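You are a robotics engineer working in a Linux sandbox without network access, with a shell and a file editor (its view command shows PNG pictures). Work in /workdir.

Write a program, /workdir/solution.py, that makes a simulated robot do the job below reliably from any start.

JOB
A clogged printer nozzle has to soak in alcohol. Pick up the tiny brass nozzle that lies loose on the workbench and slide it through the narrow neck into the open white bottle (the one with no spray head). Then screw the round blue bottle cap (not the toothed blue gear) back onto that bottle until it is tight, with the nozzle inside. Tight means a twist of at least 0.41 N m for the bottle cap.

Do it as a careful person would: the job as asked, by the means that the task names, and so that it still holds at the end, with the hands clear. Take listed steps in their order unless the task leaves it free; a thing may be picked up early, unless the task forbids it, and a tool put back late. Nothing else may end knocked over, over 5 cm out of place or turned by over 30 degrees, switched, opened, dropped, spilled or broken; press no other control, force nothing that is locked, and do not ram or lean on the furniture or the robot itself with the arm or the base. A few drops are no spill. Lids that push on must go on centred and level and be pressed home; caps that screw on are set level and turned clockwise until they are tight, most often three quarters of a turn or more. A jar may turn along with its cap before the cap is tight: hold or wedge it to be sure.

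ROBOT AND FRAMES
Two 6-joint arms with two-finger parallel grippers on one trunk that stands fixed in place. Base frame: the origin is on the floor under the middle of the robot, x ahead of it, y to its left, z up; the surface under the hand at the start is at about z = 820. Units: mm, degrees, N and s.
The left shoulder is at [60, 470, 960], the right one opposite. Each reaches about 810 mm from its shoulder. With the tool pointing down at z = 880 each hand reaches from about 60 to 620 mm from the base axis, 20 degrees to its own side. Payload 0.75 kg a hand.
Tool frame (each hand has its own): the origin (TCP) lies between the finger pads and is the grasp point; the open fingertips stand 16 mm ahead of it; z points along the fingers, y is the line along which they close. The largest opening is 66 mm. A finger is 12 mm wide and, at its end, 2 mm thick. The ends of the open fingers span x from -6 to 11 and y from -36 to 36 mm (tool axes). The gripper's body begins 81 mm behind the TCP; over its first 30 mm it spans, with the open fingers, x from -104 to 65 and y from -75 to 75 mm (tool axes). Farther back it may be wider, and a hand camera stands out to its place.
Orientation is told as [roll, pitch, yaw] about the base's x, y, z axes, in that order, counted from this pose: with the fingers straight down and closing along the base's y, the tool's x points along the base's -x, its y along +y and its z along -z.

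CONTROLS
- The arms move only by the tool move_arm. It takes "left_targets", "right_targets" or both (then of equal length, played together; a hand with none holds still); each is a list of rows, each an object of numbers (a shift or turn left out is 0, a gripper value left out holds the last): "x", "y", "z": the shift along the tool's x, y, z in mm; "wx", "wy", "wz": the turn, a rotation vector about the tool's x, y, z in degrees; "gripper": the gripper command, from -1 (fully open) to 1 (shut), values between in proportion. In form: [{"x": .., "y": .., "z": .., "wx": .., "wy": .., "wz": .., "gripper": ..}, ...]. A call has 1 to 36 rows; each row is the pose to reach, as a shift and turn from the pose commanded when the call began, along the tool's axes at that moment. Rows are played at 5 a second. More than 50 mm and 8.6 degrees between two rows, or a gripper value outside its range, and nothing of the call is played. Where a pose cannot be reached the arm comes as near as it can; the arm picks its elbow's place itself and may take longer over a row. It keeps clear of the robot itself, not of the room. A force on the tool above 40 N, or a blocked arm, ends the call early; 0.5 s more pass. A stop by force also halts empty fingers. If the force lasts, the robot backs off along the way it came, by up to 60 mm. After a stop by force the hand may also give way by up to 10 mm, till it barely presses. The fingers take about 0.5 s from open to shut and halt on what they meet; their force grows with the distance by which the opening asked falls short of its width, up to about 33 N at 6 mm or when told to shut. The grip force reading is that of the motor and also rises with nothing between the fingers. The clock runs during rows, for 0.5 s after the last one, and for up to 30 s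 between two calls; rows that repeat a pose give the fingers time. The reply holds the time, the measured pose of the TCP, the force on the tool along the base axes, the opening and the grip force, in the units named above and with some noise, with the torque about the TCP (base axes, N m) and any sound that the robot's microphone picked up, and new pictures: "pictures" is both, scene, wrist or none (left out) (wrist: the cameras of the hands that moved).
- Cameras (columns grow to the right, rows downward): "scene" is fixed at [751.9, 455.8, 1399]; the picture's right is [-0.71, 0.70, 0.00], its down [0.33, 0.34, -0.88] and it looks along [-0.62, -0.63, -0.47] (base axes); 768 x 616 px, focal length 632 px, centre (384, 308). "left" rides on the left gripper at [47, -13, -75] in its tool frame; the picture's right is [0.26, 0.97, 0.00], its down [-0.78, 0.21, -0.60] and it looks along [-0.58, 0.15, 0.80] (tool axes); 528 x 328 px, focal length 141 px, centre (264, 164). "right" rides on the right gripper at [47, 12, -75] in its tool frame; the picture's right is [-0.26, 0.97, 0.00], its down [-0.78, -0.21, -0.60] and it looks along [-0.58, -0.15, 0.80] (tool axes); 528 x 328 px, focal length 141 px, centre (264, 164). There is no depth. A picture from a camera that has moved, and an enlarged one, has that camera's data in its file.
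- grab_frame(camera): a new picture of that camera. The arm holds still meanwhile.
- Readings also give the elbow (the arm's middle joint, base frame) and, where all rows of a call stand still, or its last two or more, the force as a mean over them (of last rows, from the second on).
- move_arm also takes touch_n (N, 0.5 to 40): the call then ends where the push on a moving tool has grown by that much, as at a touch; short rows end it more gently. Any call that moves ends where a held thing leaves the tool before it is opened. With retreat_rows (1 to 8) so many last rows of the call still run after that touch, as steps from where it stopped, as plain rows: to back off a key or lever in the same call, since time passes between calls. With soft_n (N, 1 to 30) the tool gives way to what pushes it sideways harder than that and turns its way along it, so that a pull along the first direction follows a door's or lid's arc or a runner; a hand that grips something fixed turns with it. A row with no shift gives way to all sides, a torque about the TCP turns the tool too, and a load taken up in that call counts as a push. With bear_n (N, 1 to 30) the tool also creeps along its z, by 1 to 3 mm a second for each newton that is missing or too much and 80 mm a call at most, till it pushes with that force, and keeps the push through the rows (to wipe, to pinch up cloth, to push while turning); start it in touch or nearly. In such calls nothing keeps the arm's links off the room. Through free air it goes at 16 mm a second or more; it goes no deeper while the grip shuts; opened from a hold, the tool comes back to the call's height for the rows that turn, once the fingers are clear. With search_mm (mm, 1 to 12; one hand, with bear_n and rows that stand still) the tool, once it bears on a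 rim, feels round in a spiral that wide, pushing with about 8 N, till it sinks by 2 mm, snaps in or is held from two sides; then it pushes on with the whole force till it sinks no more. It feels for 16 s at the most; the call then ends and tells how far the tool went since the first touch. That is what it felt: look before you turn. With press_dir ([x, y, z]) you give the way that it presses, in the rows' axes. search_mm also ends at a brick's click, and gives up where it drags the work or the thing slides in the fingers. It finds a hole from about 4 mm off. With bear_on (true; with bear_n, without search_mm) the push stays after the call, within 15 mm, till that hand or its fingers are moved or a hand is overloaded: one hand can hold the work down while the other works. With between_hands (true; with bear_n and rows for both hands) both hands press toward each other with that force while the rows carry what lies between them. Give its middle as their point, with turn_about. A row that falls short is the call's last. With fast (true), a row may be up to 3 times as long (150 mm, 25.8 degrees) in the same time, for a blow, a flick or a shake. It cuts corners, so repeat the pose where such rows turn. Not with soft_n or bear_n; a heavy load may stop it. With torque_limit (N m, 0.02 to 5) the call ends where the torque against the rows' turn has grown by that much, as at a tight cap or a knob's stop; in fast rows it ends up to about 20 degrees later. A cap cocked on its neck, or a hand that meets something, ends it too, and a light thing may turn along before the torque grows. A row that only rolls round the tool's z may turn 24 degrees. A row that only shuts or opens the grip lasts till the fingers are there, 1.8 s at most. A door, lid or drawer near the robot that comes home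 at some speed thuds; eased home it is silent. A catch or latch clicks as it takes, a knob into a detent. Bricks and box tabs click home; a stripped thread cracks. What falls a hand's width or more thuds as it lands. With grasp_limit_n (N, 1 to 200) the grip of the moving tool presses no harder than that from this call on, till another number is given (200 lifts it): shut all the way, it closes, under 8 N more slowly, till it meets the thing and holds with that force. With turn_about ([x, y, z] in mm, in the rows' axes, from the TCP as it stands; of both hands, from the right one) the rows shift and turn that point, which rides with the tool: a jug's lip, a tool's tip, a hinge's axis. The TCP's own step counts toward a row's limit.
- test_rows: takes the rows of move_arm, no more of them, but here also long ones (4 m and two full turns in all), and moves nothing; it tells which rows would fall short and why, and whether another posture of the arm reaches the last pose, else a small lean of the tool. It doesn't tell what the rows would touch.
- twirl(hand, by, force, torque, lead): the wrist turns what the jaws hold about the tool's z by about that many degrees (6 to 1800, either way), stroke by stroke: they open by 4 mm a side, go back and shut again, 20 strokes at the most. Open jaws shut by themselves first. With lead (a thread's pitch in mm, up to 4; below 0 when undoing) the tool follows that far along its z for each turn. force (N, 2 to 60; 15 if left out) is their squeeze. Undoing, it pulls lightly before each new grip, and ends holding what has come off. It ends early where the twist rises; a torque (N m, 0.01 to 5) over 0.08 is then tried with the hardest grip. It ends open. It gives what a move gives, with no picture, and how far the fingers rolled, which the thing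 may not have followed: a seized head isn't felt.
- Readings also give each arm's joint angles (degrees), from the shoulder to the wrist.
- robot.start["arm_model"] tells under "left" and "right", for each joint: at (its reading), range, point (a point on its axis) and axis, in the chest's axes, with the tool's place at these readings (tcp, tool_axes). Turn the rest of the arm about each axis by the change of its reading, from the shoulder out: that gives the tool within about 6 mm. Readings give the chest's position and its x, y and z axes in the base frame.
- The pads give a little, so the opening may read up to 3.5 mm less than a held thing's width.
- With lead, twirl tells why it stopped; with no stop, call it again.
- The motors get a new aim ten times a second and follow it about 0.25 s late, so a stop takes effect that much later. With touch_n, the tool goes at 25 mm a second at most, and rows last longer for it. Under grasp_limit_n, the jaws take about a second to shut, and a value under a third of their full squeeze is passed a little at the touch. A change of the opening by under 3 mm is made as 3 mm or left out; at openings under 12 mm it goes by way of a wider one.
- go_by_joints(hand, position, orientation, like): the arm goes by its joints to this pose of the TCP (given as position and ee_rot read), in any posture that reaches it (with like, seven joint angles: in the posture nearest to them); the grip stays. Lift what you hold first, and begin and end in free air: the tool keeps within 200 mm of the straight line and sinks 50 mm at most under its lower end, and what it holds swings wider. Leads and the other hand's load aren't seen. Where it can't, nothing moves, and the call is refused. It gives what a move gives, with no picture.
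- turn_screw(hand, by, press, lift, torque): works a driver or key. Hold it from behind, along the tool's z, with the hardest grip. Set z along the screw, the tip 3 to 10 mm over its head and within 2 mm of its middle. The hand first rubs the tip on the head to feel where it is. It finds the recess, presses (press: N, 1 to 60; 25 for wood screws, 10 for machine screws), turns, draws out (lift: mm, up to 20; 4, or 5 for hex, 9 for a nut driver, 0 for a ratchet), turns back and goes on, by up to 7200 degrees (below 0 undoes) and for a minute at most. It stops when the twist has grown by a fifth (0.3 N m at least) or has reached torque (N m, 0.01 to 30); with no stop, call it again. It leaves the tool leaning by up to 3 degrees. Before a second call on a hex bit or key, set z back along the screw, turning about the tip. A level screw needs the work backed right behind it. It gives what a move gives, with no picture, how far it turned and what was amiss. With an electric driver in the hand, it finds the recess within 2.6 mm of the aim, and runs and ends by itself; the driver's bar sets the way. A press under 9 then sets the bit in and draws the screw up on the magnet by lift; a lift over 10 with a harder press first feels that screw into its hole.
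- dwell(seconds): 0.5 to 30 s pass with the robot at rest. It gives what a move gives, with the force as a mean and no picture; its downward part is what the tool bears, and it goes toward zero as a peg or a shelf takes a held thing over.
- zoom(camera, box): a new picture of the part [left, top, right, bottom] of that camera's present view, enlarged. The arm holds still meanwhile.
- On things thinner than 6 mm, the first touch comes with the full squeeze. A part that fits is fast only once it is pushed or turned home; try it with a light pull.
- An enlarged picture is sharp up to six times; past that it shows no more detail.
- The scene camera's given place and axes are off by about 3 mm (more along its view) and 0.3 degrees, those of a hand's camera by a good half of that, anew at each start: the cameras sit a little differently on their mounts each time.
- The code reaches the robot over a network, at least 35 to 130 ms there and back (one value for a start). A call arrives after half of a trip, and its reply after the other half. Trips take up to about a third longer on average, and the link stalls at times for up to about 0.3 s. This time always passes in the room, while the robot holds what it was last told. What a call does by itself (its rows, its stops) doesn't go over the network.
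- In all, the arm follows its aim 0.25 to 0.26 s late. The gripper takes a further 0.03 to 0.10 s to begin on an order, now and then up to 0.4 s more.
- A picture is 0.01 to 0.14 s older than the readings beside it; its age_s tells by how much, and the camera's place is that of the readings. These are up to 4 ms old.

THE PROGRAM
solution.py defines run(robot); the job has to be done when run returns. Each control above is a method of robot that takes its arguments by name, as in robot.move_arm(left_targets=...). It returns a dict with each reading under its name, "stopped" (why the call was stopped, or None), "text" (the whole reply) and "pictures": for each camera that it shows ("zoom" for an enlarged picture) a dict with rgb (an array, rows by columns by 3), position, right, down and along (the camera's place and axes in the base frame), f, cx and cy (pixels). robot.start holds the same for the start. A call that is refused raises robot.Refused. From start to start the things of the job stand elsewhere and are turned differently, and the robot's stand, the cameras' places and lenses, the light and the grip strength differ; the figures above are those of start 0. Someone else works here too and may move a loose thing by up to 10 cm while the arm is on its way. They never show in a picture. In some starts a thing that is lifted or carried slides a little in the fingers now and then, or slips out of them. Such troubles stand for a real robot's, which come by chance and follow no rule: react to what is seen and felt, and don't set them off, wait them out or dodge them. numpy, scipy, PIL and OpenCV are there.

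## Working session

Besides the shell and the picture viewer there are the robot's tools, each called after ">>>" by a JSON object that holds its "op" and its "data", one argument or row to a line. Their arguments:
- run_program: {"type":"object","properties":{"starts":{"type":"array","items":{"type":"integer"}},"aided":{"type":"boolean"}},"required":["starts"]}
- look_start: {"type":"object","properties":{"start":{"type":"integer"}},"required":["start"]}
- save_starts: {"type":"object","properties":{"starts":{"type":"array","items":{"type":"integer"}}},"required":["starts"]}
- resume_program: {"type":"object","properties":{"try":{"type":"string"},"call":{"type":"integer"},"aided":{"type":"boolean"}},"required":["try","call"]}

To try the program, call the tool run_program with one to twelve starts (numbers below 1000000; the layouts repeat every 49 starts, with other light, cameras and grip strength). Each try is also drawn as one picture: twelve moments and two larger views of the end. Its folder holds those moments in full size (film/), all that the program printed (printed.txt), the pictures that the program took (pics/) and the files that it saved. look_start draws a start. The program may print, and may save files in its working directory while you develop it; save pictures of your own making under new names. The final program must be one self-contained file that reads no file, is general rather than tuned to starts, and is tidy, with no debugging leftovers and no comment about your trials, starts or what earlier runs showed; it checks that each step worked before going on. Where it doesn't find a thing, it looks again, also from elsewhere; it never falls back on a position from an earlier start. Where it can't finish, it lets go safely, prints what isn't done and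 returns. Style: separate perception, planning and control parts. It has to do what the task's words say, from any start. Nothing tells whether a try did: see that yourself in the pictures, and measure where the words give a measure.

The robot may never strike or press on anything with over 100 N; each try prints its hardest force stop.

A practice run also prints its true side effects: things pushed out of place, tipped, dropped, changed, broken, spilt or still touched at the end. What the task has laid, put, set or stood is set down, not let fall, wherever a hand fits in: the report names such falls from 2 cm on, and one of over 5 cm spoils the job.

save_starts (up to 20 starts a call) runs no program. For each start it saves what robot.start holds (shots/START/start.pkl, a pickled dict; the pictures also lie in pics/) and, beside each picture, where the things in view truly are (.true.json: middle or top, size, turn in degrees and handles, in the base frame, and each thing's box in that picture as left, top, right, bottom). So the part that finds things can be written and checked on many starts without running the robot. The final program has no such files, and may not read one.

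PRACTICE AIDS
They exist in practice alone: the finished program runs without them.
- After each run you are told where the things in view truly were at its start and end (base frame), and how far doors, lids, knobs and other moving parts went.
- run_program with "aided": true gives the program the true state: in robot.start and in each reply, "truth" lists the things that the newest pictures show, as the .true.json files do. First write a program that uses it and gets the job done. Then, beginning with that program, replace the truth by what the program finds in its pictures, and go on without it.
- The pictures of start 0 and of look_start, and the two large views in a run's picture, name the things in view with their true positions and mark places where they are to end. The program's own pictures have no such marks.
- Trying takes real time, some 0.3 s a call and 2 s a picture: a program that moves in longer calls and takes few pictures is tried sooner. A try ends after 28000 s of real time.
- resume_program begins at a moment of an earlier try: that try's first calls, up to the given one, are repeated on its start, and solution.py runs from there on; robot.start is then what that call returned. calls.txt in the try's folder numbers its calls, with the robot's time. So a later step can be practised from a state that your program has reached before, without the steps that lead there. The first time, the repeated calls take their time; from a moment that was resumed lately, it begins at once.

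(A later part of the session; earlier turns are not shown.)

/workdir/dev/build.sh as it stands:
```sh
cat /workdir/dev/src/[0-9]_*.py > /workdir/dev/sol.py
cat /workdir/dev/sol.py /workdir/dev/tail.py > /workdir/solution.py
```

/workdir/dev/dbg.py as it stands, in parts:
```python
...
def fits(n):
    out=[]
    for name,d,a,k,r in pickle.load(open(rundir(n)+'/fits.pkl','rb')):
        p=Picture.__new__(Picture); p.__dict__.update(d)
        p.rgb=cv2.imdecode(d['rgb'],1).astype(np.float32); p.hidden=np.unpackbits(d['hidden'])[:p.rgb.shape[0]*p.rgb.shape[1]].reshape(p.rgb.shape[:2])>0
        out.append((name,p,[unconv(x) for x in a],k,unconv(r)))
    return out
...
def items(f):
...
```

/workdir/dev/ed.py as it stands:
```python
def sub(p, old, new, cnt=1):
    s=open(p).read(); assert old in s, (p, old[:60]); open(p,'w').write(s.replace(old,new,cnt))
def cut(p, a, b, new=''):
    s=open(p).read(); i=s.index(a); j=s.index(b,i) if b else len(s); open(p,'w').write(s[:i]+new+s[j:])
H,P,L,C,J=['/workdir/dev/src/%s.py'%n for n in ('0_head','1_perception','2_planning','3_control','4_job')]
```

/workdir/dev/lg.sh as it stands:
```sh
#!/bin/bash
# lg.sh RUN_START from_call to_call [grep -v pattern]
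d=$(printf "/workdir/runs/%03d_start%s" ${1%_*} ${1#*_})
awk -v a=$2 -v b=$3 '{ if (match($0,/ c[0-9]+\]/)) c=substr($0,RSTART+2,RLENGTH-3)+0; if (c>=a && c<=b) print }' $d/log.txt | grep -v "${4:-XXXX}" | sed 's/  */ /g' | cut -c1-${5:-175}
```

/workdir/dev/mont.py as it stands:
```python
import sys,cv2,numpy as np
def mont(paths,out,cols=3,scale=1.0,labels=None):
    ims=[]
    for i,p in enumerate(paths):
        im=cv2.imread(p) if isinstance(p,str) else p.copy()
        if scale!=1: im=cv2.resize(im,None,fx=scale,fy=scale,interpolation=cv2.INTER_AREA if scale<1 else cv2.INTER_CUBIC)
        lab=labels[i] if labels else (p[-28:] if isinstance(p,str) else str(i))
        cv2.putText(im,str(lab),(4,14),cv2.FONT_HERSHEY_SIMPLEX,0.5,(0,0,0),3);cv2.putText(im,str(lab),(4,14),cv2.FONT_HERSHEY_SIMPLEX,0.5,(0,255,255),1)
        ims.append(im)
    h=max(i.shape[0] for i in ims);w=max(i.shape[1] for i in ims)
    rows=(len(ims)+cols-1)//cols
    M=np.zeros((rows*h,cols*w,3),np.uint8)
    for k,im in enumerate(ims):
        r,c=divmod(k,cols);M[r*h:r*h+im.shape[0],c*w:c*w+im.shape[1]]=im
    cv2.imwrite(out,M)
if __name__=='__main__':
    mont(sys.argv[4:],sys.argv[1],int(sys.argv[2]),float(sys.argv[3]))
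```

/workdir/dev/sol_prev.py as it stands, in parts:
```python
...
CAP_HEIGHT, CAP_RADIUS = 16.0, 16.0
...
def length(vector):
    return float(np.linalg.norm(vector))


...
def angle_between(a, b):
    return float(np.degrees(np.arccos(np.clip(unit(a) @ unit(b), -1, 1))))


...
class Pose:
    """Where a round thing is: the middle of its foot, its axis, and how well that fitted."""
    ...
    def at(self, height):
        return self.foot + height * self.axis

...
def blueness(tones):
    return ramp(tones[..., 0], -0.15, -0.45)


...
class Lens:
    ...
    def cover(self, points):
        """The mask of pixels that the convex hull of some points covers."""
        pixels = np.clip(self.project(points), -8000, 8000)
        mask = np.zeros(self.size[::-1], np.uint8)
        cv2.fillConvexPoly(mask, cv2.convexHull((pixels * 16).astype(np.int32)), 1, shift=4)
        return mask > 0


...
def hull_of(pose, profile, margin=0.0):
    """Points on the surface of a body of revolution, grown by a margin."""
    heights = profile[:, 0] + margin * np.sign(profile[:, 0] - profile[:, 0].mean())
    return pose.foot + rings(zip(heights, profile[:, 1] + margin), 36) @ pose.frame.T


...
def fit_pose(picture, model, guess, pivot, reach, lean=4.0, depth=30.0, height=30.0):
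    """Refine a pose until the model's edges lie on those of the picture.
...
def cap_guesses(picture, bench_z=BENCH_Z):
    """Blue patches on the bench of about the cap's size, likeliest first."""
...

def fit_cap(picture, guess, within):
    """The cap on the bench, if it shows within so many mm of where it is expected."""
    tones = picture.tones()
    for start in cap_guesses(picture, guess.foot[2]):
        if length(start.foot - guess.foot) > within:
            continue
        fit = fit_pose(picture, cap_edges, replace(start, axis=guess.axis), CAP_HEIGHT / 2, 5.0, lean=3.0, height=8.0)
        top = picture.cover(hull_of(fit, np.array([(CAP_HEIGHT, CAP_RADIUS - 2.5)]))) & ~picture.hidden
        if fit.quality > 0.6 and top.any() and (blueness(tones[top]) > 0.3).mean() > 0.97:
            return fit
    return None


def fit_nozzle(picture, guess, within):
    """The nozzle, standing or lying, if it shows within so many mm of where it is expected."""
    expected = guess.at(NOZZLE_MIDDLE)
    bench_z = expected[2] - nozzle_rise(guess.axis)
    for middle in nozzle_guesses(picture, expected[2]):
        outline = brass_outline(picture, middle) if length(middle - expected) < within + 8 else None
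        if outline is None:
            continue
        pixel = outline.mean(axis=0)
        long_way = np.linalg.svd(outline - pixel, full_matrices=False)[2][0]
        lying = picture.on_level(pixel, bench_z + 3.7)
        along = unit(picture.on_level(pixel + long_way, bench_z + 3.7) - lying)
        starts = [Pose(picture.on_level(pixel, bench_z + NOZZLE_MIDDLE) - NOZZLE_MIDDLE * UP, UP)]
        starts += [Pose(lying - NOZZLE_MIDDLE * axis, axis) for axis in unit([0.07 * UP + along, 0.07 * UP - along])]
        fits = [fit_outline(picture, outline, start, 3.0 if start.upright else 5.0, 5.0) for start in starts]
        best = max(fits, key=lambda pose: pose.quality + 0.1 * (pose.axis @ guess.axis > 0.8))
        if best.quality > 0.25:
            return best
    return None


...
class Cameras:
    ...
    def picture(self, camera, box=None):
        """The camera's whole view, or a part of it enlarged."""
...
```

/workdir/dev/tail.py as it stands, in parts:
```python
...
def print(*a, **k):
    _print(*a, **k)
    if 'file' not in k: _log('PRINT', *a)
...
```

View /workdir/dev/m1.png

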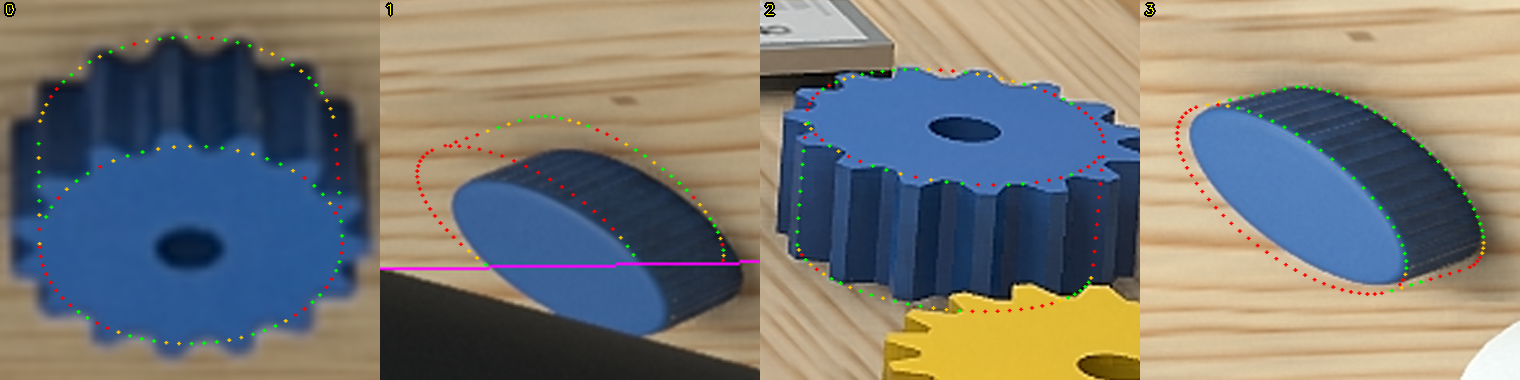

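```bash
cd /workdir/dev && cat > e1.py <<'E'
from ed import *
cut(P,'def fit_cap(picture','def fit_nozzle','''def has_plain_top(picture, cap):
    """Whether the top is blue all over, with no hole in its middle as a gear has."""
    tones = picture.tones()
    middle, inner, top = (picture.cover(hull_of(cap, np.array([(CAP_HEIGHT, radius)]))) & ~picture.hidden
                          for radius in (2.0, 8.0, CAP_RADIUS - 2.5))
    return (middle.any() and (blueness(tones[top]) > 0.3).mean() > 0.97
            and np.median(tones[middle, 2]) > np.median(tones[inner, 2]) - 0.25)


def fit_cap(picture, guess, within):
    """The cap on the bench, if it shows within so many mm of where it is expected."""
    starts = [start for start in cap_guesses(picture, guess.foot[2]) if length(start.foot - guess.foot) < within + 8]
    for start, farther in product(starts, (0, 0.08, -0.08, 0.16, -0.16)):
        foot = start.foot + farther * (start.at(CAP_HEIGHT / 2) - picture.eye)
        fit = fit_pose(picture, cap_edges, Pose(foot, guess.axis), CAP_HEIGHT / 2, 5.0, lean=3.0, height=8.0)
        if fit.quality > 0.6 and has_plain_top(picture, fit):
            return fit
    return None


''')
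E
python e1.py && ./build.sh && cat > t4.py <<'E'
from dbg import *
import sol_prev
rows=[]; neg=[]
for d in sorted(glob.glob('/workdir/runs/02[234]*')):
    run=d[-20:].split('/')[-1].lstrip('0').replace('start','')
    for i,(name,p,a,k,r) in enumerate(fits(run)):
        if name=='fit_cap':
            o=sol_prev.fit_cap(p,sol_prev.Pose(a[0].foot,a[0].axis),a[1]+8); n=fit_cap(p,*a)
            if o is not None and n is not None: rows.append((o.quality,n.quality,length(o.at(8)-n.at(8)),angle_between(o.axis,n.axis)))
            elif o is not None or n is not None: print(run,i,o and o.quality,n and (n.foot,n.quality))
print(np.percentile(rows,[0,5,50,95,100],axis=0))
for run,i in (('22_17',20),('22_12',21)):
    name,p,a,k,r=fits(run)[i]; g=cap_guesses(p,820)[0]; print(has_plain_top(p,fit_pose(p, cap_edges, g, 8, 5.0, lean=3.0, height=8.0)))
E
python t4.py
```

```text
23_4 22 None (array([312.66, -81.96, 789.2 ]), 0.7777777777777778)
23_4 24 None (array([ 341.52, -124.53,  794.73]), 0.6517857142857143)
[[ 0.61  0.7   0.    0.  ]
 [ 0.7   0.74  0.    0.  ]
 [ 0.88  0.92  0.02  0.05]
 [ 0.98  1.    0.31  0.26]
 [ 1.    1.   51.17  3.08]]
False
False
```

>>> {"op": "run_program", "data": {
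  "starts": [16,20,21,22,23,24,25,26],
  "aided": true
}}

```text
start 16: the program ran to its end; ended at 251 s after 192 calls; force stops 0; side effects: none; picture: runs/025_start16/film.png
truly, at the start (base frame, mm): brass nozzle middle [267.0, 93.0, 830.0], turned 6.0 degrees; alcohol bottle middle [430.0, 72.0, 909.0], turned 19.0 degrees; lamp head middle [544.0, -560.0, 977.0], turned to -0.0 degrees (shut 0.0, open 60.0); spray bottle trigger middle [593.0, 100.0, 1000.0], turned to -0.0 degrees (shut 0.0, open 20.0); lamp neck middle [549.0, -680.0, 986.0], turned to -0.1 degrees (shut 0.0, open 50.0); test cube middle [328.0, 270.0, 830.0], turned -90.0 degrees; alcohol spray bottle middle [600.0, 70.0, 932.0], turned -76.0 degrees; bottle cap middle [360.0, -70.0, 828.0], turned -90.0 degrees
truly, at the end (base frame, mm): alcohol bottle middle [434.0, 69.0, 909.0], turned 22.0 degrees; lamp head middle [544.0, -560.0, 977.0], turned to -0.0 degrees (shut 0.0, open 60.0); test cube middle [328.0, 270.0, 830.0], turned -90.0 degrees; bottle cap middle [434.0, 69.0, 994.0], turned -130.0 degrees; sanding block middle [560.0, 295.0, 835.0], turned 22.0 degrees; lamp neck middle [549.0, -680.0, 986.0], turned to -0.1 degrees (shut 0.0, open 50.0); spray bottle trigger middle [593.0, 100.0, 1000.0], turned to -0.0 degrees (shut 0.0, open 20.0); lamp plug middle [658.0, -325.0, 867.0], turned -90.0 degrees; sponge middle [585.0, 185.0, 836.0]; printer plug middle [658.0, -210.0, 867.0], turned -90.0 degrees
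truly, parts that move: lamp head turns from 0 (shut) to 60 (open) degrees: -0 at the start, -0 to -0 on the way, -0 at the end; spray bottle trigger turns from 0 (shut) to 20 (open) degrees: -0 at the start, -0 to -0 on the way, -0 at the end; lamp neck turns from 0 (shut) to 50 (open) degrees: -0.1 at the start, -0.1 to -0.1 on the way, -0.1 at the end; caliper slider slides from 0 (shut) to 130 (open) mm: -0 at the start, -0 to -0 on the way, -0 at the end
The nozzle is in the bottle, and the cap is on tight.

start 20: the program ran to its end; ended at 251 s after 197 calls; force stops 0; side effects: none; picture: runs/025_start20/film.png
truly, at the start (base frame, mm): brass nozzle middle [337.0, 278.0, 830.0], turned 157.0 degrees; alcohol bottle middle [329.0, 53.0, 909.0], turned -74.0 degrees; lamp head middle [544.0, -560.0, 977.0], turned to -0.0 degrees (shut 0.0, open 60.0); lamp neck middle [549.0, -680.0, 986.0], turned to -0.1 degrees (shut 0.0, open 50.0); spray bottle trigger middle [593.0, 100.0, 1000.0], turned to -0.0 degrees (shut 0.0, open 20.0); test cube middle [380.0, 313.0, 830.0], turned -90.0 degrees; alcohol spray bottle middle [600.0, 70.0, 932.0], turned -76.0 degrees
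truly, at the end (base frame, mm): alcohol bottle middle [327.0, 53.0, 909.0], turned -78.0 degrees; test cube middle [380.0, 313.0, 830.0], turned -90.0 degrees; lamp head middle [544.0, -560.0, 977.0], turned to -0.0 degrees (shut 0.0, open 60.0); bottle cap middle [327.0, 53.0, 994.0], turned 160.0 degrees; sanding block middle [560.0, 295.0, 835.0], turned 22.0 degrees; printed panel middle [575.0, 425.0, 830.0], turned -97.0 degrees; caliper slider middle [539.0, 531.0, 830.0], slid to -0.0 (shut 0.0, open 130.0); lamp neck middle [549.0, -680.0, 986.0], turned to -0.1 degrees (shut 0.0, open 50.0); spray bottle trigger middle [593.0, 100.0, 1000.0], turned to -0.0 degrees (shut 0.0, open 20.0); lamp plug middle [658.0, -325.0, 867.0], turned -90.0 degrees; digital caliper middle [604.0, 524.0, 823.0], turned 0.0 degrees; sponge middle [585.0, 185.0, 836.0]; printer plug middle [658.0, -210.0, 867.0], turned -90.0 degrees
truly, parts that move: lamp head turns from 0 (shut) to 60 (open) degrees: -0 at the start, -0 to -0 on the way, -0 at the end; lamp neck turns from 0 (shut) to 50 (open) degrees: -0.1 at the start, -0.1 to -0.1 on the way, -0.1 at the end; spray bottle trigger turns from 0 (shut) to 20 (open) degrees: -0 at the start, -0 to -0 on the way, -0 at the end; caliper slider slides from 0 (shut) to 130 (open) mm: -0 at the start, -0 to -0 on the way, -0 at the end
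The nozzle is in the bottle, and the cap is on tight.

start 21: the program ran to its end; ended at 275 s after 205 calls; force stops 0; side effects: none; picture: runs/025_start21/film.png
truly, at the start (base frame, mm): brass nozzle middle [290.0, 273.0, 830.0], turned 81.0 degrees; alcohol bottle middle [500.0, -20.0, 909.0], turned -154.0 degrees; bottle cap middle [360.0, -120.0, 828.0], turned -90.0 degrees; test cube middle [380.0, 277.0, 830.0], turned -90.0 degrees; caliper slider middle [539.0, 481.0, 830.0], slid to -0.0 (shut 0.0, open 130.0); spray bottle trigger middle [593.0, 50.0, 1000.0], turned to -0.0 degrees (shut 0.0, open 20.0); printed panel middle [575.0, 375.0, 830.0], turned -97.0 degrees; digital caliper middle [604.0, 473.0, 823.0], turned 0.0 degrees
truly, at the end (base frame, mm): alcohol bottle middle [501.0, -23.0, 909.0], turned -154.0 degrees; test cube middle [380.0, 277.0, 830.0], turned -90.0 degrees; lamp head middle [544.0, -610.0, 977.0], turned to -0.0 degrees (shut 0.0, open 60.0); lamp plug middle [658.0, -375.0, 867.0], turned -90.0 degrees; bottle cap middle [501.0, -23.0, 994.0], turned 145.0 degrees; printer plug middle [658.0, -260.0, 867.0], turned -90.0 degrees; lamp neck middle [549.0, -730.0, 986.0], turned to -0.1 degrees (shut 0.0, open 50.0); spray bottle trigger middle [593.0, 50.0, 1000.0], turned to -0.0 degrees (shut 0.0, open 20.0)
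truly, parts that move: caliper slider slides from 0 (shut) to 130 (open) mm: -0 at the start, -0 to -0 on the way, -0 at the end; spray bottle trigger turns from 0 (shut) to 20 (open) degrees: -0 at the start, -0 to -0 on the way, -0 at the end; lamp head turns from 0 (shut) to 60 (open) degrees: -0 at the start, -0 to -0 on the way, -0 at the end; lamp neck turns from 0 (shut) to 50 (open) degrees: -0.1 at the start, -0.1 to -0.1 on the way, -0.1 at the end
The nozzle is in the bottle, and the cap is on tight.

start 22: the program ran to its end; ended at 427 s after 329 calls; force stops 0; side effects: none; picture: runs/025_start22/film.png
truly, at the start (base frame, mm): brass nozzle middle [390.0, 102.0, 830.0], turned 33.0 degrees; alcohol bottle middle [494.0, -47.0, 909.0], turned -92.0 degrees; lamp head middle [594.0, -610.0, 977.0], turned to -0.0 degrees (shut 0.0, open 60.0); test cube middle [378.0, 220.0, 830.0], turned -90.0 degrees; lamp neck middle [599.0, -730.0, 986.0], turned to -0.1 degrees (shut 0.0, open 50.0); caliper slider middle [589.0, 481.0, 830.0], slid to -0.0 (shut 0.0, open 130.0)
truly, at the end (base frame, mm): alcohol bottle middle [495.0, -47.0, 909.0], turned -88.0 degrees; test cube middle [378.0, 220.0, 830.0], turned -90.0 degrees; lamp head middle [594.0, -610.0, 977.0], turned to -0.0 degrees (shut 0.0, open 60.0); bottle cap middle [495.0, -47.0, 994.0], turned 141.0 degrees; lamp plug middle [708.0, -375.0, 867.0], turned -90.0 degrees
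truly, parts that move: lamp head turns from 0 (shut) to 60 (open) degrees: -0 at the start, -0 to -0 on the way, -0 at the end; lamp neck turns from 0 (shut) to 50 (open) degrees: -0.1 at the start, -0.1 to -0.1 on the way, -0.1 at the end; caliper slider slides from 0 (shut) to 130 (open) mm: -0 at the start, -0 to -0 on the way, -0 at the end; spray bottle trigger turns from 0 (shut) to 20 (open) degrees: -0 at the start, -0 to -0 on the way, -0 at the end
Setback: the bottle slipped out of the fingers.
The nozzle is in the bottle, and the cap is on tight.

start 23: the program ran to its end; ended at 452 s after 376 calls; force stops 0; side effects: none; picture: runs/025_start23/film.png
truly, at the start (base frame, mm): brass nozzle middle [382.0, 3.0, 830.0], turned 80.0 degrees; alcohol bottle middle [446.0, -95.0, 909.0], turned -6.0 degrees; bottle cap middle [360.0, -170.0, 828.0], turned -90.0 degrees; spray bottle trigger middle [593.0, 0.0, 1000.0], turned to -0.0 degrees (shut 0.0, open 20.0); filament curl middle [530.0, 510.0, 827.0], turned 150.0 degrees; caliper slider middle [539.0, 431.0, 830.0], slid to -0.0 (shut 0.0, open 130.0); test cube middle [380.0, 232.0, 830.0], turned -90.0 degrees
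truly, at the end (base frame, mm): alcohol bottle middle [449.0, -94.0, 909.0], turned -6.0 degrees; bottle cap middle [449.0, -94.0, 994.0], turned -176.0 degrees; test cube middle [380.0, 232.0, 830.0], turned -90.0 degrees; lamp head middle [544.0, -660.0, 977.0], turned to -0.0 degrees (shut 0.0, open 60.0); lamp plug middle [658.0, -425.0, 867.0], turned -90.0 degrees; printer plug middle [658.0, -310.0, 867.0], turned -90.0 degrees; sanding block middle [560.0, 195.0, 835.0], turned 22.0 degrees; dryer plug middle [658.0, -195.0, 867.0], turned -90.0 degrees
truly, parts that move: spray bottle trigger turns from 0 (shut) to 20 (open) degrees: -0 at the start, -0 to -0 on the way, -0 at the end; caliper slider slides from 0 (shut) to 130 (open) mm: -0 at the start, -0 to -0 on the way, -0 at the end; lamp head turns from 0 (shut) to 60 (open) degrees: -0 at the start, -0 to -0 on the way, -0 at the end
The nozzle is in the bottle, and the cap is on tight.

start 24: the program ran to its end; ended at 332 s after 259 calls; force stops 0; side effects: none; picture: runs/025_start24/film.png
truly, at the start (base frame, mm): brass nozzle middle [393.0, 13.0, 830.0], turned 123.0 degrees; alcohol bottle middle [382.0, 77.0, 909.0], turned -29.0 degrees; lamp head middle [544.0, -610.0, 977.0], turned to -0.0 degrees (shut 0.0, open 60.0); test cube middle [380.0, 177.0, 830.0], turned -90.0 degrees; spray bottle trigger middle [593.0, 50.0, 1000.0], turned to -0.0 degrees (shut 0.0, open 20.0); bottle cap middle [360.0, -120.0, 828.0], turned -90.0 degrees
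truly, at the end (base frame, mm): alcohol bottle middle [382.0, 77.0, 909.0], turned -29.0 degrees; bottle cap middle [382.0, 77.0, 994.0], turned -173.0 degrees; lamp head middle [544.0, -610.0, 977.0], turned to -0.0 degrees (shut 0.0, open 60.0); test cube middle [380.0, 177.0, 830.0], turned -90.0 degrees; caliper slider middle [539.0, 481.0, 830.0], slid to -0.0 (shut 0.0, open 130.0); printed panel middle [575.0, 375.0, 830.0], turned -97.0 degrees; sanding block middle [560.0, 245.0, 835.0], turned 22.0 degrees; filament curl middle [530.0, 560.0, 827.0], turned 150.0 degrees; lamp plug middle [658.0, -375.0, 867.0], turned -90.0 degrees; digital caliper middle [604.0, 474.0, 823.0], turned 0.0 degrees; printer plug middle [658.0, -260.0, 867.0], turned -90.0 degrees; lamp neck middle [549.0, -730.0, 986.0], turned to -0.1 degrees (shut 0.0, open 50.0); spray bottle trigger middle [593.0, 50.0, 1000.0], turned to -0.0 degrees (shut 0.0, open 20.0)
truly, parts that move: lamp head turns from 0 (shut) to 60 (open) degrees: -0 at the start, -0 to -0 on the way, -0 at the end; spray bottle trigger turns from 0 (shut) to 20 (open) degrees: -0 at the start, -0 to -0 on the way, -0 at the end; lamp neck turns from 0 (shut) to 50 (open) degrees: -0.1 at the start, -0.1 to -0.1 on the way, -0.1 at the end; caliper slider slides from 0 (shut) to 130 (open) mm: -0 at the start, -0 to -0 on the way, -0 at the end
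The nozzle is in the bottle, and the cap is on tight.

start 25: the program ran to its end; ended at 287 s after 229 calls; force stops 0; side effects: none; picture: runs/025_start25/film.png
truly, at the start (base frame, mm): brass nozzle middle [304.0, 53.0, 830.0], turned -179.0 degrees; alcohol bottle middle [394.0, 63.0, 909.0], turned 1.0 degrees; lamp head middle [544.0, -610.0, 977.0], turned to -0.0 degrees (shut 0.0, open 60.0); test cube middle [350.0, 220.0, 830.0], turned -90.0 degrees; spray bottle trigger middle [593.0, 50.0, 1000.0], turned to -0.0 degrees (shut 0.0, open 20.0)
truly, at the end (base frame, mm): alcohol bottle middle [396.0, 63.0, 909.0], turned 1.0 degrees; test cube middle [350.0, 220.0, 830.0], turned -90.0 degrees; lamp head middle [544.0, -610.0, 977.0], turned to -0.0 degrees (shut 0.0, open 60.0); bottle cap middle [396.0, 63.0, 994.0], turned -161.0 degrees; caliper slider middle [539.0, 481.0, 830.0], slid to -0.0 (shut 0.0, open 130.0); printed panel middle [575.0, 375.0, 830.0], turned -97.0 degrees; sanding block middle [560.0, 245.0, 835.0], turned 22.0 degrees; lamp plug middle [658.0, -375.0, 867.0], turned -90.0 degrees; filament curl middle [530.0, 560.0, 827.0], turned 150.0 degrees; digital caliper middle [604.0, 474.0, 823.0], turned 0.0 degrees; printer plug middle [658.0, -260.0, 867.0], turned -90.0 degrees; lamp neck middle [549.0, -730.0, 986.0], turned to -0.1 degrees (shut 0.0, open 50.0); spray bottle trigger middle [593.0, 50.0, 1000.0], turned to -0.0 degrees (shut 0.0, open 20.0)
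truly, parts that move: lamp head turns from 0 (shut) to 60 (open) degrees: -0 at the start, -0 to -0 on the way, -0 at the end; spray bottle trigger turns from 0 (shut) to 20 (open) degrees: -0 at the start, -0 to -0 on the way, -0 at the end; caliper slider slides from 0 (shut) to 130 (open) mm: -0 at the start, -0 to -0 on the way, -0 at the end; lamp neck turns from 0 (shut) to 50 (open) degrees: -0.1 at the start, -0.1 to -0.1 on the way, -0.1 at the end
The nozzle is in the bottle, and the cap is on tight.

start 26: the program ran to its end; ended at 356 s after 277 calls; force stops 0; side effects: none; picture: runs/025_start26/film.png
truly, at the start (base frame, mm): brass nozzle middle [346.0, 239.0, 830.0], turned -159.0 degrees; alcohol bottle middle [424.0, 20.0, 909.0], turned 110.0 degrees; lamp head middle [544.0, -610.0, 977.0], turned to -0.0 degrees (shut 0.0, open 60.0); spray bottle trigger middle [593.0, 50.0, 1000.0], turned to -0.0 degrees (shut 0.0, open 20.0); lamp neck middle [549.0, -730.0, 986.0], turned to -0.1 degrees (shut 0.0, open 50.0); bottle cap middle [360.0, -120.0, 828.0], turned -90.0 degrees
truly, at the end (base frame, mm): alcohol bottle middle [424.0, 20.0, 909.0], turned 116.0 degrees; lamp head middle [544.0, -610.0, 977.0], turned to -0.0 degrees (shut 0.0, open 60.0); printed panel middle [575.0, 375.0, 830.0], turned -97.0 degrees; bottle cap middle [424.0, 20.0, 994.0], turned -146.0 degrees; lamp plug middle [658.0, -375.0, 867.0], turned -90.0 degrees; digital caliper middle [604.0, 474.0, 823.0], turned 0.0 degrees; printer plug middle [658.0, -260.0, 867.0], turned -90.0 degrees; lamp neck middle [549.0, -730.0, 986.0], turned to -0.1 degrees (shut 0.0, open 50.0); spray bottle trigger middle [593.0, 50.0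, 1000.0], turned to -0.0 degrees (shut 0.0, open 20.0)
truly, parts that move: lamp head turns from 0 (shut) to 60 (open) degrees: -0 at the start, -0 to -0 on the way, -0 at the end; spray bottle trigger turns from 0 (shut) to 20 (open) degrees: -0 at the start, -0 to -0 on the way, -0 at the end; lamp neck turns from 0 (shut) to 50 (open) degrees: -0.1 at the start, -0.1 to -0.1 on the way, -0.1 at the end; caliper slider slides from 0 (shut) to 130 (open) mm: -0 at the start, -0 to -0 on the way, -0 at the end
Setback: the bottle slipped out of the fingers.
While stepping back: the bottle does not show between the fingers.
The nozzle is in the bottle, and the cap is on tight.
```

```bash
cd /workdir/dev && for r in 25_22 25_26; do c=$(grep "slipped" ../runs/0${r%_*}_start${r#*_}/log.txt | head -1 | sed 's/.* c\([0-9]*\)\].*/\1/'); echo "== $r"; ./lg.sh $r $((c-7)) $((c+14)) "XXX" 165 | head -48; done; python st.py 25 | head -8
```

```text
== 25_22
[173.2 c145] TRUE bottle cap [331.0, -381.0, 1114.0] 7 -161.0
[173.2 c145] = fit_bottle #48 hand Pose([518.9 -26.7 815.9] [-0.7 -2.9 57.2] q0.86) moved [0.1 0.4 0. ]
[173.2 c145] > grip
[176.1 c146] move l to [521.6 -36.6 925.1] err [ 1.2 -0.3 5.3] rot 0.3 w 66.0 q [ 48. 44. 84. 2. -31. -4.]
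[177.5 c147] grip l 0 -> 60.9 force 28.0
[177.5 c148] TRUE alcohol bottle [527.0, -17.0, 909.0] 0 -88.0
[177.5 c148] TRUE bottle cap [331.0, -381.0, 1115.0] 7 -161.0
[177.5 c148] = fit_bottle #49 hand Pose([518. -27.8 815.8] [-0.3 -2.5 57.2] q0.90) moved [ 0.3 0.1 -0. ]
[177.5 c148] > carry [-179.8 -32.5 0. ]
[184.5 c152] move l to [522.1 -37.9 944. ] err [ 0.7 -1.3 16.5] rot 1.6 w 46.4 q [ 48. 41. 83. 0. -30. -3.]
[184.5 c152] !! carry the bottle slipped out of the fingers
[184.5 c152] !! screw_cap_on the bottle slipped out of the fingers
[184.5 c152] PRINT Setback: the bottle slipped out of the fingers.
[184.5 c152] > step_back
[184.5 c152] > release
[184.5 c152] > leave
[184.5 c152] > set_down
[187.2 c154] grip l 66.0 -> 66.0 force 0.0
[187.2 c155] TRUE alcohol bottle [530.0, -22.0, 909.0] 0 -87.0
[187.2 c155] = fit_bottle #50 hand None
[187.2 c156] = fit_bottle #51 hand Pose([522.3 -29.8 815.4] [-0.6 -3. 57.2] q0.87) moved [ 3.7 -2.8 -31.2]
[189.9 c157] grip l 66.0 -> 66.0 force 0.1
[192.8 c158] move l to [ 523.1 -39.9 1015. ] err [ 0.1 0.3 -1. ] rot 0.5 w 66.0 q [ 48. 36. 82. 0. -23. -2.]
[194.4 c159] move l to [ 483. 4.6 1014. ] err [0. 0.3 3.9] rot 0.1 w 66.0 q [ 48. 25. 99. 0. -30. -3.]
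[196.5 c160] move l to [ 483. 4.9 1098.8] err [-0.1 -0.1 -0.8] rot 0.4 w 66.0 q [ 48. 18. 93. -1. -17. -2.]
[202.0 c163] move l to [ 335.8 380.5 1125. ] err [-0.8 -1.3 -0.2] rot 0.6 w 66.0 q [ 18. -15. 94. 0. 97. -0.]
[202.0 c163] > screw_cap_on
[202.0 c163] > find_bottle
[202.0 c164] TRUE bottle cap [331.0, -382.0, 1116.0] 7 -161.0
[202.0 c164] = fit_bottle #52 scene Pose([521. -22.8 815.4] [ 0.1 -0.2 57.3] q0.91) moved [-2.2 -7.9 -4.6]
== 25_26
[275.7 c224] move l to [348.4 -81.8 948.8] err [ 0.8 0.4 -1.6] rot 0.2 w 60.5 q [ 63. 33. 102. 1. -40. -3.]
[275.7 c225] TRUE alcohol bottle [355.0, -71.0, 922.0] 1 103.0
[275.7 c225] TRUE bottle cap [356.0, -70.0, 1007.0] 1 -159.0
[275.7 c225] = fit_bottle #81 hand Pose([348.8 -73. 834.8] [-1.3 -1.1 57.3] q0.76) moved [-0. 0. 0.]
[275.7 c225] slid False Pose([112.6 -0.7 2.5] [-57.1 0.5 -4.8] q0.76)
[278.2 c226] move l to [362.4 -63.8 948.8] err [-0.3 0.7 -0.7] rot 0.3 w 60.5 q [ 61. 32. 105. 1. -41. -3.]
[278.2 c227] TRUE alcohol bottle [368.0, -52.0, 923.0] 0 104.0
[278.2 c227] TRUE bottle cap [369.0, -52.0, 1007.0] 0 -157.0
[278.2 c227] = fit_bottle #82 hand Pose([361.3 -54.5 835.7] [-1.2 -1.2 57.3] q0.80) moved [-0. 0. -0.1]
[278.2 c227] slid False Pose([112.7 -0.8 2.5] [-57.1 0.6 -4.8] q0.80)
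[281.3 c228] move l to [376.5 -45.9 948.8] err [ 0.3 -0.7 26.9] rot 3.2 w 36.1 q [ 59. 29. 107. 1. -44. -3.]
[281.3 c228] !! carry the bottle slipped out of the fingers
[281.3 c228] !! put_back the bottle slipped out of the fingers
[281.3 c228] PRINT Setback: the bottle slipped out of the fingers.
[281.3 c228] > step_back
[281.3 c228] > release
[281.3 c228] > leave
[281.3 c228] > set_down
[283.8 c230] grip l 66.0 -> 65.5 force 0.1
[283.8 c231] TRUE alcohol bottle [382.0, -38.0, 909.0] 0 109.0
[283.8 c231] TRUE bottle cap [382.0, -38.0, 994.0] 0 -153.0
[283.8 c231] = fit_bottle #83 hand None
[283.8 c232] = fit_bottle #84 hand None
[283.8 c232] !! set_down the bottle does not show between the fingers
[283.8 c232] !! leave the bottle does not show between the fingers
[283.8 c232] PRINT While stepping back: the bottle does not show between the fingers.
[283.8 c232] > leave
[287.2 c233] grip l 66.0 -> 65.5 force 0.0
[289.4 c234] move l to [ 375.4 -47.4 1015. ] err [-0.9 0.1 -2.8] rot 0.4 w 65.5 q [ 59. 24. 106. 1. -39. -3.]
[290.9 c235] move l to [ 342.9 3.7 1012.2] err [-1.6 -0.3 1.9] rot 0.7 w 65.5 q [ 59. 15. 121. 1. -45. -3.]
[292.9 c236] move l to [ 341.3 3.4 1103.2] err [-1.2 0.3 -0.4] rot 0.5 w 65.5 q [ 59. 5. 115. 1. -28. -3.]
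[298.5 c239] move l to [ 335.7 380.4 1125. ] err [ 1.2 -1.1 0.1] rot 0.6 w 65.5 q [ 18. -15. 94. -0. 96. 0.]
[298.5 c239] > put_back
[298.5 c239] > find_bottle
[298.5 c240] = fit_bottle #85 scene Pose([380.9 -40.9 816.7] [-0. -0.6 57.3] q0.85) moved [23.8 27.3 -3.3]
[298.5 c240] > take
[301.4 c241] grip l 66.0 -> 65.5 force 0.1
[304.5 c242] > confirm_bottle
025_start16 turned 260.0 [0.12, 0.09, 0.08, 0.65] run 0.09 [] regrips 0 slid 0
025_start20 turned 265.0 [0.08, 0.06, 0.59, 0.7] run 0.08 [] regrips 0 slid 1
025_start21 turned 260.0 [0.07, 0.11, 0.12, 0.66] run 0.10 [] regrips 0 slid 0
025_start22 turned 260.0 [0.03, 0.08, 0.1, 0.65] run 0.07 [] regrips 0 slid 3
025_start23 turned 265.0 [0.05, 0.04, 0.59, 0.73] run 0.07 [] regrips 0 slid 0
025_start24 turned 265.0 [0.09, 0.1, 0.62, 0.78] run 0.08 [] regrips 0 slid 0
025_start25 turned 260.0 [0.06, 0.1, 0.06, 0.62] run 0.06 [] regrips 0 slid 1
025_start26 turned 265.0 [0.09, 0.07, 0.57, 0.68] run 0.08 [] regrips 0 slid 3
```

```bash
cd /workdir/dev && cat > ev.py <<'E'
import glob,re,sys,ast,numpy as np
runs=sorted(d for d in glob.glob('/workdir/runs/0*') if int(d.split('/')[-1][:3])>=int(sys.argv[1]) and glob.glob(d+'/log.txt'))
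for d in runs:
    last={}; ev=[]; stack={}; w={}
    for l in open(d+'/log.txt'):
        m=re.match(r'\[ *([\d.]+) c(\d+)\]( *)(.*)',l)
        if not m: continue
        depth,txt=len(m[3]),m[4]
        if txt.startswith('> '): stack={k:v for k,v in stack.items() if k<depth}; stack[depth]=txt.split()[1]
        t=re.match(r'TRUE (.*?) (\[.*\]) (\S+) (\S+)',txt)
        if t:
            n,p=t[1],np.array(ast.literal_eval(t[2])); 
            base={'brass nozzle':832,'bottle cap':830,'alcohol bottle':910}[n]
            ctx=stack[max(stack)]
            if n in last and last[n][2]<=base and p[2]<=base and np.linalg.norm(p-last[n])>7 and ctx not in('carry','set_down'): ev.append('%s %s->%s c%s %s'%(n,last[n],p,m[2],ctx))
            if n=='alcohol bottle' and t[3]!='None' and float(t[3])>6: ev.append('tilt %s c%s'%(t[3],m[2]))
            last[n]=p
        if 'approach False' in txt or 'TEXT' in txt: ev.append(txt[:70]+' c'+m[2])
    if ev: print(d.split('/')[-1],'|'.join(ev)[:420])
E
python ev.py 20
```

```text
021_start17 TEXT heard: thud, thud, thud c48
024_start10 = approach False c75
```

>>> {"op": "run_program", "data": {
  "starts": [27,28,29,30,31,32,33,34],
  "aided": true
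}}

```text
start 27: the program ran to its end; ended at 352 s after 283 calls; force stops 0; side effects: none; picture: runs/026_start27/film.png
truly, at the start (base frame, mm): brass nozzle middle [292.0, 358.0, 830.0], turned -19.0 degrees; alcohol bottle middle [465.0, 54.0, 909.0], turned 58.0 degrees; lamp head middle [544.0, -610.0, 977.0], turned to -0.0 degrees (shut 0.0, open 60.0); test cube middle [380.0, 347.0, 830.0], turned -90.0 degrees; lamp neck middle [549.0, -730.0, 986.0], turned to -0.1 degrees (shut 0.0, open 50.0); spray bottle trigger middle [593.0, 50.0, 1000.0], turned to -0.0 degrees (shut 0.0, open 20.0)
truly, at the end (base frame, mm): alcohol bottle middle [470.0, 56.0, 909.0], turned 54.0 degrees; test cube middle [380.0, 347.0, 830.0], turned -90.0 degrees; lamp head middle [544.0, -610.0, 977.0], turned to -0.0 degrees (shut 0.0, open 60.0); bottle cap middle [470.0, 56.0, 994.0], turned -163.0 degrees; lamp plug middle [658.0, -375.0, 867.0], turned -90.0 degrees; printer plug middle [658.0, -260.0, 867.0], turned -90.0 degrees; lamp neck middle [549.0, -730.0, 986.0], turned to -0.1 degrees (shut 0.0, open 50.0); spray bottle trigger middle [593.0, 50.0, 1000.0], turned to -0.0 degrees (shut 0.0, open 20.0)
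truly, parts that move: lamp head turns from 0 (shut) to 60 (open) degrees: -0 at the start, -0 to -0 on the way, -0 at the end; lamp neck turns from 0 (shut) to 50 (open) degrees: -0.1 at the start, -0.1 to -0.1 on the way, -0.1 at the end; spray bottle trigger turns from 0 (shut) to 20 (open) degrees: -0 at the start, -0 to -0 on the way, -0 at the end; caliper slider slides from 0 (shut) to 130 (open) mm: -0 at the start, -0 to -0 on the way, -0 at the end
The nozzle is in the bottle, and the cap is on tight.

start 28: the program ran to its end; ended at 328 s after 259 calls; force stops 0; side effects: none; picture: runs/026_start28/film.png
truly, at the start (base frame, mm): brass nozzle middle [399.0, 105.0, 830.0], turned 9.0 degrees; alcohol bottle middle [392.0, 34.0, 909.0], turned -9.0 degrees; lamp head middle [544.0, -660.0, 977.0], turned to -0.0 degrees (shut 0.0, open 60.0); spray bottle trigger middle [593.0, 0.0, 1000.0], turned to -0.0 degrees (shut 0.0, open 20.0); test cube middle [449.0, 170.0, 830.0], turned -90.0 degrees; lamp neck middle [549.0, -780.0, 986.0], turned to -0.1 degrees (shut 0.0, open 50.0); bottle cap middle [360.0, -170.0, 828.0], turned -90.0 degrees
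truly, at the end (base frame, mm): alcohol bottle middle [392.0, 35.0, 909.0], turned -11.0 degrees; bottle cap middle [392.0, 35.0, 994.0], turned -89.0 degrees; lamp head middle [544.0, -660.0, 977.0], turned to -0.0 degrees (shut 0.0, open 60.0); lamp plug middle [658.0, -425.0, 867.0], turned -90.0 degrees; printer plug middle [658.0, -310.0, 867.0], turned -90.0 degrees; test cube middle [449.0, 170.0, 830.0], turned -90.0 degrees; dryer plug middle [658.0, -195.0, 867.0], turned -90.0 degrees
truly, parts that move: lamp head turns from 0 (shut) to 60 (open) degrees: -0 at the start, -0 to -0 on the way, -0 at the end; spray bottle trigger turns from 0 (shut) to 20 (open) degrees: -0 at the start, -0 to -0 on the way, -0 at the end; lamp neck turns from 0 (shut) to 50 (open) degrees: -0.1 at the start, -0.1 to -0.1 on the way, -0.1 at the end; caliper slider slides from 0 (shut) to 130 (open) mm: -0 at the start, -0 to -0 on the way, -0 at the end
The nozzle is in the bottle, and the cap is on tight.

start 29: the program ran to its end; ended at 307 s after 231 calls; force stops 0; side effects: none; picture: runs/026_start29/film.png
truly, at the start (base frame, mm): brass nozzle middle [482.0, 172.0, 830.0], turned 50.0 degrees; alcohol bottle middle [341.0, -42.0, 909.0], turned -111.0 degrees; bottle cap middle [360.0, -120.0, 828.0], turned -90.0 degrees; test cube middle [380.0, 262.0, 830.0], turned -90.0 degrees; caliper slider middle [539.0, 481.0, 830.0], slid to -0.0 (shut 0.0, open 130.0); filament curl middle [530.0, 560.0, 827.0], turned 150.0 degrees; spray bottle trigger middle [593.0, 50.0, 1000.0], turned to -0.0 degrees (shut 0.0, open 20.0); printed panel middle [575.0, 375.0, 830.0], turned -97.0 degrees; digital caliper middle [604.0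, 473.0, 823.0], turned 0.0 degrees
truly, at the end (base frame, mm): alcohol bottle middle [346.0, -41.0, 909.0], turned -113.0 degrees; test cube middle [380.0, 262.0, 830.0], turned -90.0 degrees; lamp head middle [544.0, -610.0, 977.0], turned to -0.0 degrees (shut 0.0, open 60.0); bottle cap middle [346.0, -41.0, 994.0], turned -163.0 degrees; caliper slider middle [539.0, 481.0, 830.0], slid to -0.0 (shut 0.0, open 130.0); printed panel middle [575.0, 375.0, 830.0], turned -97.0 degrees; sanding block middle [560.0, 245.0, 835.0], turned 22.0 degrees; filament curl middle [530.0, 560.0, 827.0], turned 150.0 degrees; digital caliper middle [604.0, 473.0, 823.0], turned 0.0 degrees; lamp plug middle [658.0, -375.0, 867.0], turned -90.0 degrees; printer plug middle [658.0, -260.0, 867.0], turned -90.0 degrees; lamp neck middle [549.0, -730.0, 986.0], turned to -0.1 degrees (shut 0.0, open 50.0); spray bottle trigger middle [593.0, 50.0, 1000.0], turned to -0.0 degrees (shut 0.0, open 20.0); filament curl middle [645.0, 300.0, 827.0], turned -90.0 degrees
truly, parts that move: caliper slider slides from 0 (shut) to 130 (open) mm: -0 at the start, -0 to -0 on the way, -0 at the end; spray bottle trigger turns from 0 (shut) to 20 (open) degrees: -0 at the start, -0 to -0 on the way, -0 at the end; lamp head turns from 0 (shut) to 60 (open) degrees: -0 at the start, -0 to -0 on the way, -0 at the end; lamp neck turns from 0 (shut) to 50 (open) degrees: -0.1 at the start, -0.1 to -0.1 on the way, -0.1 at the end
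The nozzle is in the bottle, and the cap is on tight.

start 30: the program ran to its end; ended at 312 s after 242 calls; force stops 0; side effects: none; picture: runs/026_start30/film.png
truly, at the start (base frame, mm): brass nozzle middle [421.0, 266.0, 830.0], turned -92.0 degrees; alcohol bottle middle [473.0, 154.0, 909.0], turned 77.0 degrees; lamp head middle [544.0, -560.0, 977.0], turned to -0.0 degrees (shut 0.0, open 60.0); lamp neck middle [549.0, -680.0, 986.0], turned to -0.1 degrees (shut 0.0, open 50.0); spray bottle trigger middle [593.0, 100.0, 1000.0], turned to -0.0 degrees (shut 0.0, open 20.0); test cube middle [380.0, 366.0, 830.0], turned -90.0 degrees
truly, at the end (base frame, mm): alcohol bottle middle [473.0, 155.0, 909.0], turned 70.0 degrees; bottle cap middle [473.0, 155.0, 994.0], turned -172.0 degrees; test cube middle [380.0, 366.0, 830.0], turned -90.0 degrees; lamp head middle [544.0, -560.0, 977.0], turned to -0.0 degrees (shut 0.0, open 60.0); sanding block middle [560.0, 295.0, 835.0], turned 22.0 degrees; printed panel middle [575.0, 425.0, 830.0], turned -97.0 degrees; caliper slider middle [539.0, 531.0, 830.0], slid to -0.0 (shut 0.0, open 130.0); lamp neck middle [549.0, -680.0, 986.0], turned to -0.1 degrees (shut 0.0, open 50.0); spray bottle trigger middle [593.0, 100.0, 1000.0], turned to -0.0 degrees (shut 0.0, open 20.0); lamp plug middle [658.0, -325.0, 867.0], turned -90.0 degrees; digital caliper middle [604.0, 524.0, 823.0], turned 0.0 degrees; filament curl middle [530.0, 610.0, 827.0], turned 150.0 degrees; sponge middle [585.0, 185.0, 836.0]; filament curl middle [645.0, 350.0, 827.0], turned -90.0 degrees; printer plug middle [658.0, -210.0, 867.0], turned -90.0 degrees
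truly, parts that move: lamp head turns from 0 (shut) to 60 (open) degrees: -0 at the start, -0 to -0 on the way, -0 at the end; lamp neck turns from 0 (shut) to 50 (open) degrees: -0.1 at the start, -0.1 to -0.1 on the way, -0.1 at the end; spray bottle trigger turns from 0 (shut) to 20 (open) degrees: -0 at the start, -0 to -0 on the way, -0 at the end; caliper slider slides from 0 (shut) to 130 (open) mm: -0 at the start, -0 to -0 on the way, -0 at the end
The nozzle is in the bottle, and the cap is on tight.

start 31: the program ran to its end; ended at 288 s after 210 calls; force stops 0; side effects: none; picture: runs/026_start31/film.png
truly, at the start (base frame, mm): brass nozzle middle [395.0, 24.0, 830.0], turned 50.0 degrees; alcohol bottle middle [311.0, -87.0, 909.0], turned -153.0 degrees; bottle cap middle [360.0, -170.0, 828.0], turned -90.0 degrees; caliper slider middle [539.0, 431.0, 830.0], slid to -0.0 (shut 0.0, open 130.0); spray bottle trigger middle [593.0, 0.0, 1000.0], turned to -0.0 degrees (shut 0.0, open 20.0); digital caliper middle [604.0, 423.0, 823.0], turned 0.0 degrees; printed panel middle [575.0, 325.0, 830.0], turned -97.0 degrees
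truly, at the end (base frame, mm): alcohol bottle middle [310.0, -87.0, 909.0], turned -151.0 degrees; bottle cap middle [310.0, -87.0, 994.0], turned 158.0 degrees; caliper slider middle [539.0, 431.0, 830.0], slid to -0.0 (shut 0.0, open 130.0); lamp head middle [544.0, -660.0, 977.0], turned to -0.0 degrees (shut 0.0, open 60.0); filament curl middle [530.0, 510.0, 827.0], turned 150.0 degrees; printed panel middle [575.0, 325.0, 830.0], turned -97.0 degrees; digital caliper middle [604.0, 423.0, 823.0], turned 0.0 degrees; test cube middle [380.0, 118.0, 830.0], turned -90.0 degrees; lamp plug middle [658.0, -425.0, 867.0], turned -90.0 degrees; printer plug middle [658.0, -310.0, 867.0], turned -90.0 degrees; sanding block middle [560.0, 195.0, 835.0], turned 22.0 degrees; dryer plug middle [658.0, -195.0, 867.0], turned -90.0 degrees; paint brush middle [600.0, 580.0, 828.0], turned -14.0 degrees
truly, parts that move: caliper slider slides from 0 (shut) to 130 (open) mm: -0 at the start, -0 to -0 on the way, -0 at the end; spray bottle trigger turns from 0 (shut) to 20 (open) degrees: -0 at the start, -0 to -0 on the way, -0 at the end; lamp head turns from 0 (shut) to 60 (open) degrees: -0 at the start, -0 to -0 on the way, -0 at the end
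The nozzle is in the bottle, and the cap is on tight.

start 32: the program ran to its end; ended at 338 s after 258 calls; force stops 0; side effects: none; picture: runs/026_start32/film.png
truly, at the start (base frame, mm): brass nozzle middle [463.0, 238.0, 830.0], turned -4.0 degrees; alcohol bottle middle [354.0, 5.0, 909.0], turned 24.0 degrees; lamp head middle [544.0, -560.0, 977.0], turned to -0.0 degrees (shut 0.0, open 60.0); lamp neck middle [549.0, -680.0, 986.0], turned to -0.1 degrees (shut 0.0, open 50.0); spray bottle trigger middle [593.0, 100.0, 1000.0], turned to -0.0 degrees (shut 0.0, open 20.0); test cube middle [434.0, 270.0, 830.0], turned -90.0 degrees; bottle cap middle [360.0, -70.0, 828.0], turned -90.0 degrees
truly, at the end (base frame, mm): alcohol bottle middle [356.0, 6.0, 909.0], turned 22.0 degrees; lamp head middle [544.0, -560.0, 977.0], turned to -0.0 degrees (shut 0.0, open 60.0); test cube middle [434.0, 270.0, 830.0], turned -90.0 degrees; sanding block middle [560.0, 295.0, 835.0], turned 22.0 degrees; printed panel middle [575.0, 425.0, 830.0], turned -97.0 degrees; caliper slider middle [539.0, 531.0, 830.0], slid to -0.0 (shut 0.0, open 130.0); lamp neck middle [549.0, -680.0, 986.0], turned to -0.1 degrees (shut 0.0, open 50.0); bottle cap middle [356.0, 6.0, 994.0], turned -165.0 degrees; spray bottle trigger middle [593.0, 100.0, 1000.0], turned to -0.0 degrees (shut 0.0, open 20.0); lamp plug middle [658.0, -325.0, 867.0], turned -90.0 degrees; digital caliper middle [604.0, 524.0, 823.0], turned 0.0 degrees; filament curl middle [530.0, 610.0, 827.0], turned 150.0 degrees; sponge middle [585.0, 185.0, 836.0]; filament curl middle [645.0, 350.0, 827.0], turned -90.0 degrees; printer plug middle [658.0, -210.0, 867.0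], turned -90.0 degrees
truly, parts that move: lamp head turns from 0 (shut) to 60 (open) degrees: -0 at the start, -0 to -0 on the way, -0 at the end; lamp neck turns from 0 (shut) to 50 (open) degrees: -0.1 at the start, -0.1 to -0.1 on the way, -0.1 at the end; spray bottle trigger turns from 0 (shut) to 20 (open) degrees: -0 at the start, -0 to -0 on the way, -0 at the end; caliper slider slides from 0 (shut) to 130 (open) mm: -0 at the start, -0 to -0 on the way, -0 at the end
The nozzle is in the bottle, and the cap is on tight.

start 33: the program ran to its end; ended at 308 s after 243 calls; force stops 0; side effects: none; picture: runs/026_start33/film.png
truly, at the start (base frame, mm): brass nozzle middle [581.0, 232.0, 830.0], turned -9.0 degrees; alcohol bottle middle [434.0, 89.0, 909.0], turned 4.0 degrees; lamp head middle [644.0, -510.0, 977.0], turned to -0.0 degrees (shut 0.0, open 60.0); test cube middle [444.0, 320.0, 830.0], turned -90.0 degrees; lamp neck middle [649.0, -630.0, 986.0], turned to -0.1 degrees (shut 0.0, open 50.0)
truly, at the end (base frame, mm): alcohol bottle middle [437.0, 87.0, 909.0], turned 6.0 degrees; test cube middle [444.0, 320.0, 830.0], turned -90.0 degrees; bottle cap middle [437.0, 87.0, 994.0], turned 39.0 degrees; lamp head middle [644.0, -510.0, 977.0], turned to -0.0 degrees (shut 0.0, open 60.0); lamp neck middle [649.0, -630.0, 986.0], turned to -0.1 degrees (shut 0.0, open 50.0); sanding block middle [660.0, 345.0, 835.0], turned 22.0 degrees; spray bottle trigger middle [693.0, 150.0, 1000.0], turned to -0.0 degrees (shut 0.0, open 20.0)
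truly, parts that move: lamp head turns from 0 (shut) to 60 (open) degrees: -0 at the start, -0 to -0 on the way, -0 at the end; lamp neck turns from 0 (shut) to 50 (open) degrees: -0.1 at the start, -0.1 to -0.1 on the way, -0.1 at the end; spray bottle trigger turns from 0 (shut) to 20 (open) degrees: -0 at the start, -0 to -0 on the way, -0 at the end
The nozzle is in the bottle, and the cap is on tight.

start 34: the program ran to its end; ended at 365 s after 286 calls; force stops 0; side effects: none; picture: runs/026_start34/film.png
truly, at the start (base frame, mm): brass nozzle middle [414.0, 139.0, 830.0], turned -21.0 degrees; alcohol bottle middle [379.0, -46.0, 909.0], turned -63.0 degrees; bottle cap middle [460.0, -120.0, 828.0], turned -90.0 degrees; test cube middle [430.0, 220.0, 830.0], turned -90.0 degrees
truly, at the end (base frame, mm): alcohol bottle middle [382.0, -48.0, 909.0], turned -67.0 degrees; test cube middle [430.0, 220.0, 830.0], turned -90.0 degrees; bottle cap middle [382.0, -48.0, 994.0], turned 160.0 degrees; lamp head middle [644.0, -610.0, 977.0], turned to -0.0 degrees (shut 0.0, open 60.0); caliper slider middle [639.0, 481.0, 830.0], slid to -0.0 (shut 0.0, open 130.0); printed panel middle [675.0, 375.0, 830.0], turned -97.0 degrees
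truly, parts that move: lamp head turns from 0 (shut) to 60 (open) degrees: -0 at the start, -0 to -0 on the way, -0 at the end; spray bottle trigger turns from 0 (shut) to 20 (open) degrees: -0 at the start, -0 to -0 on the way, -0 at the end; caliper slider slides from 0 (shut) to 130 (open) mm: -0 at the start, -0 to -0 on the way, -0 at the end
Setback: the fingers did not get down beside the bottle.
The nozzle is in the bottle, and the cap is on tight.
```

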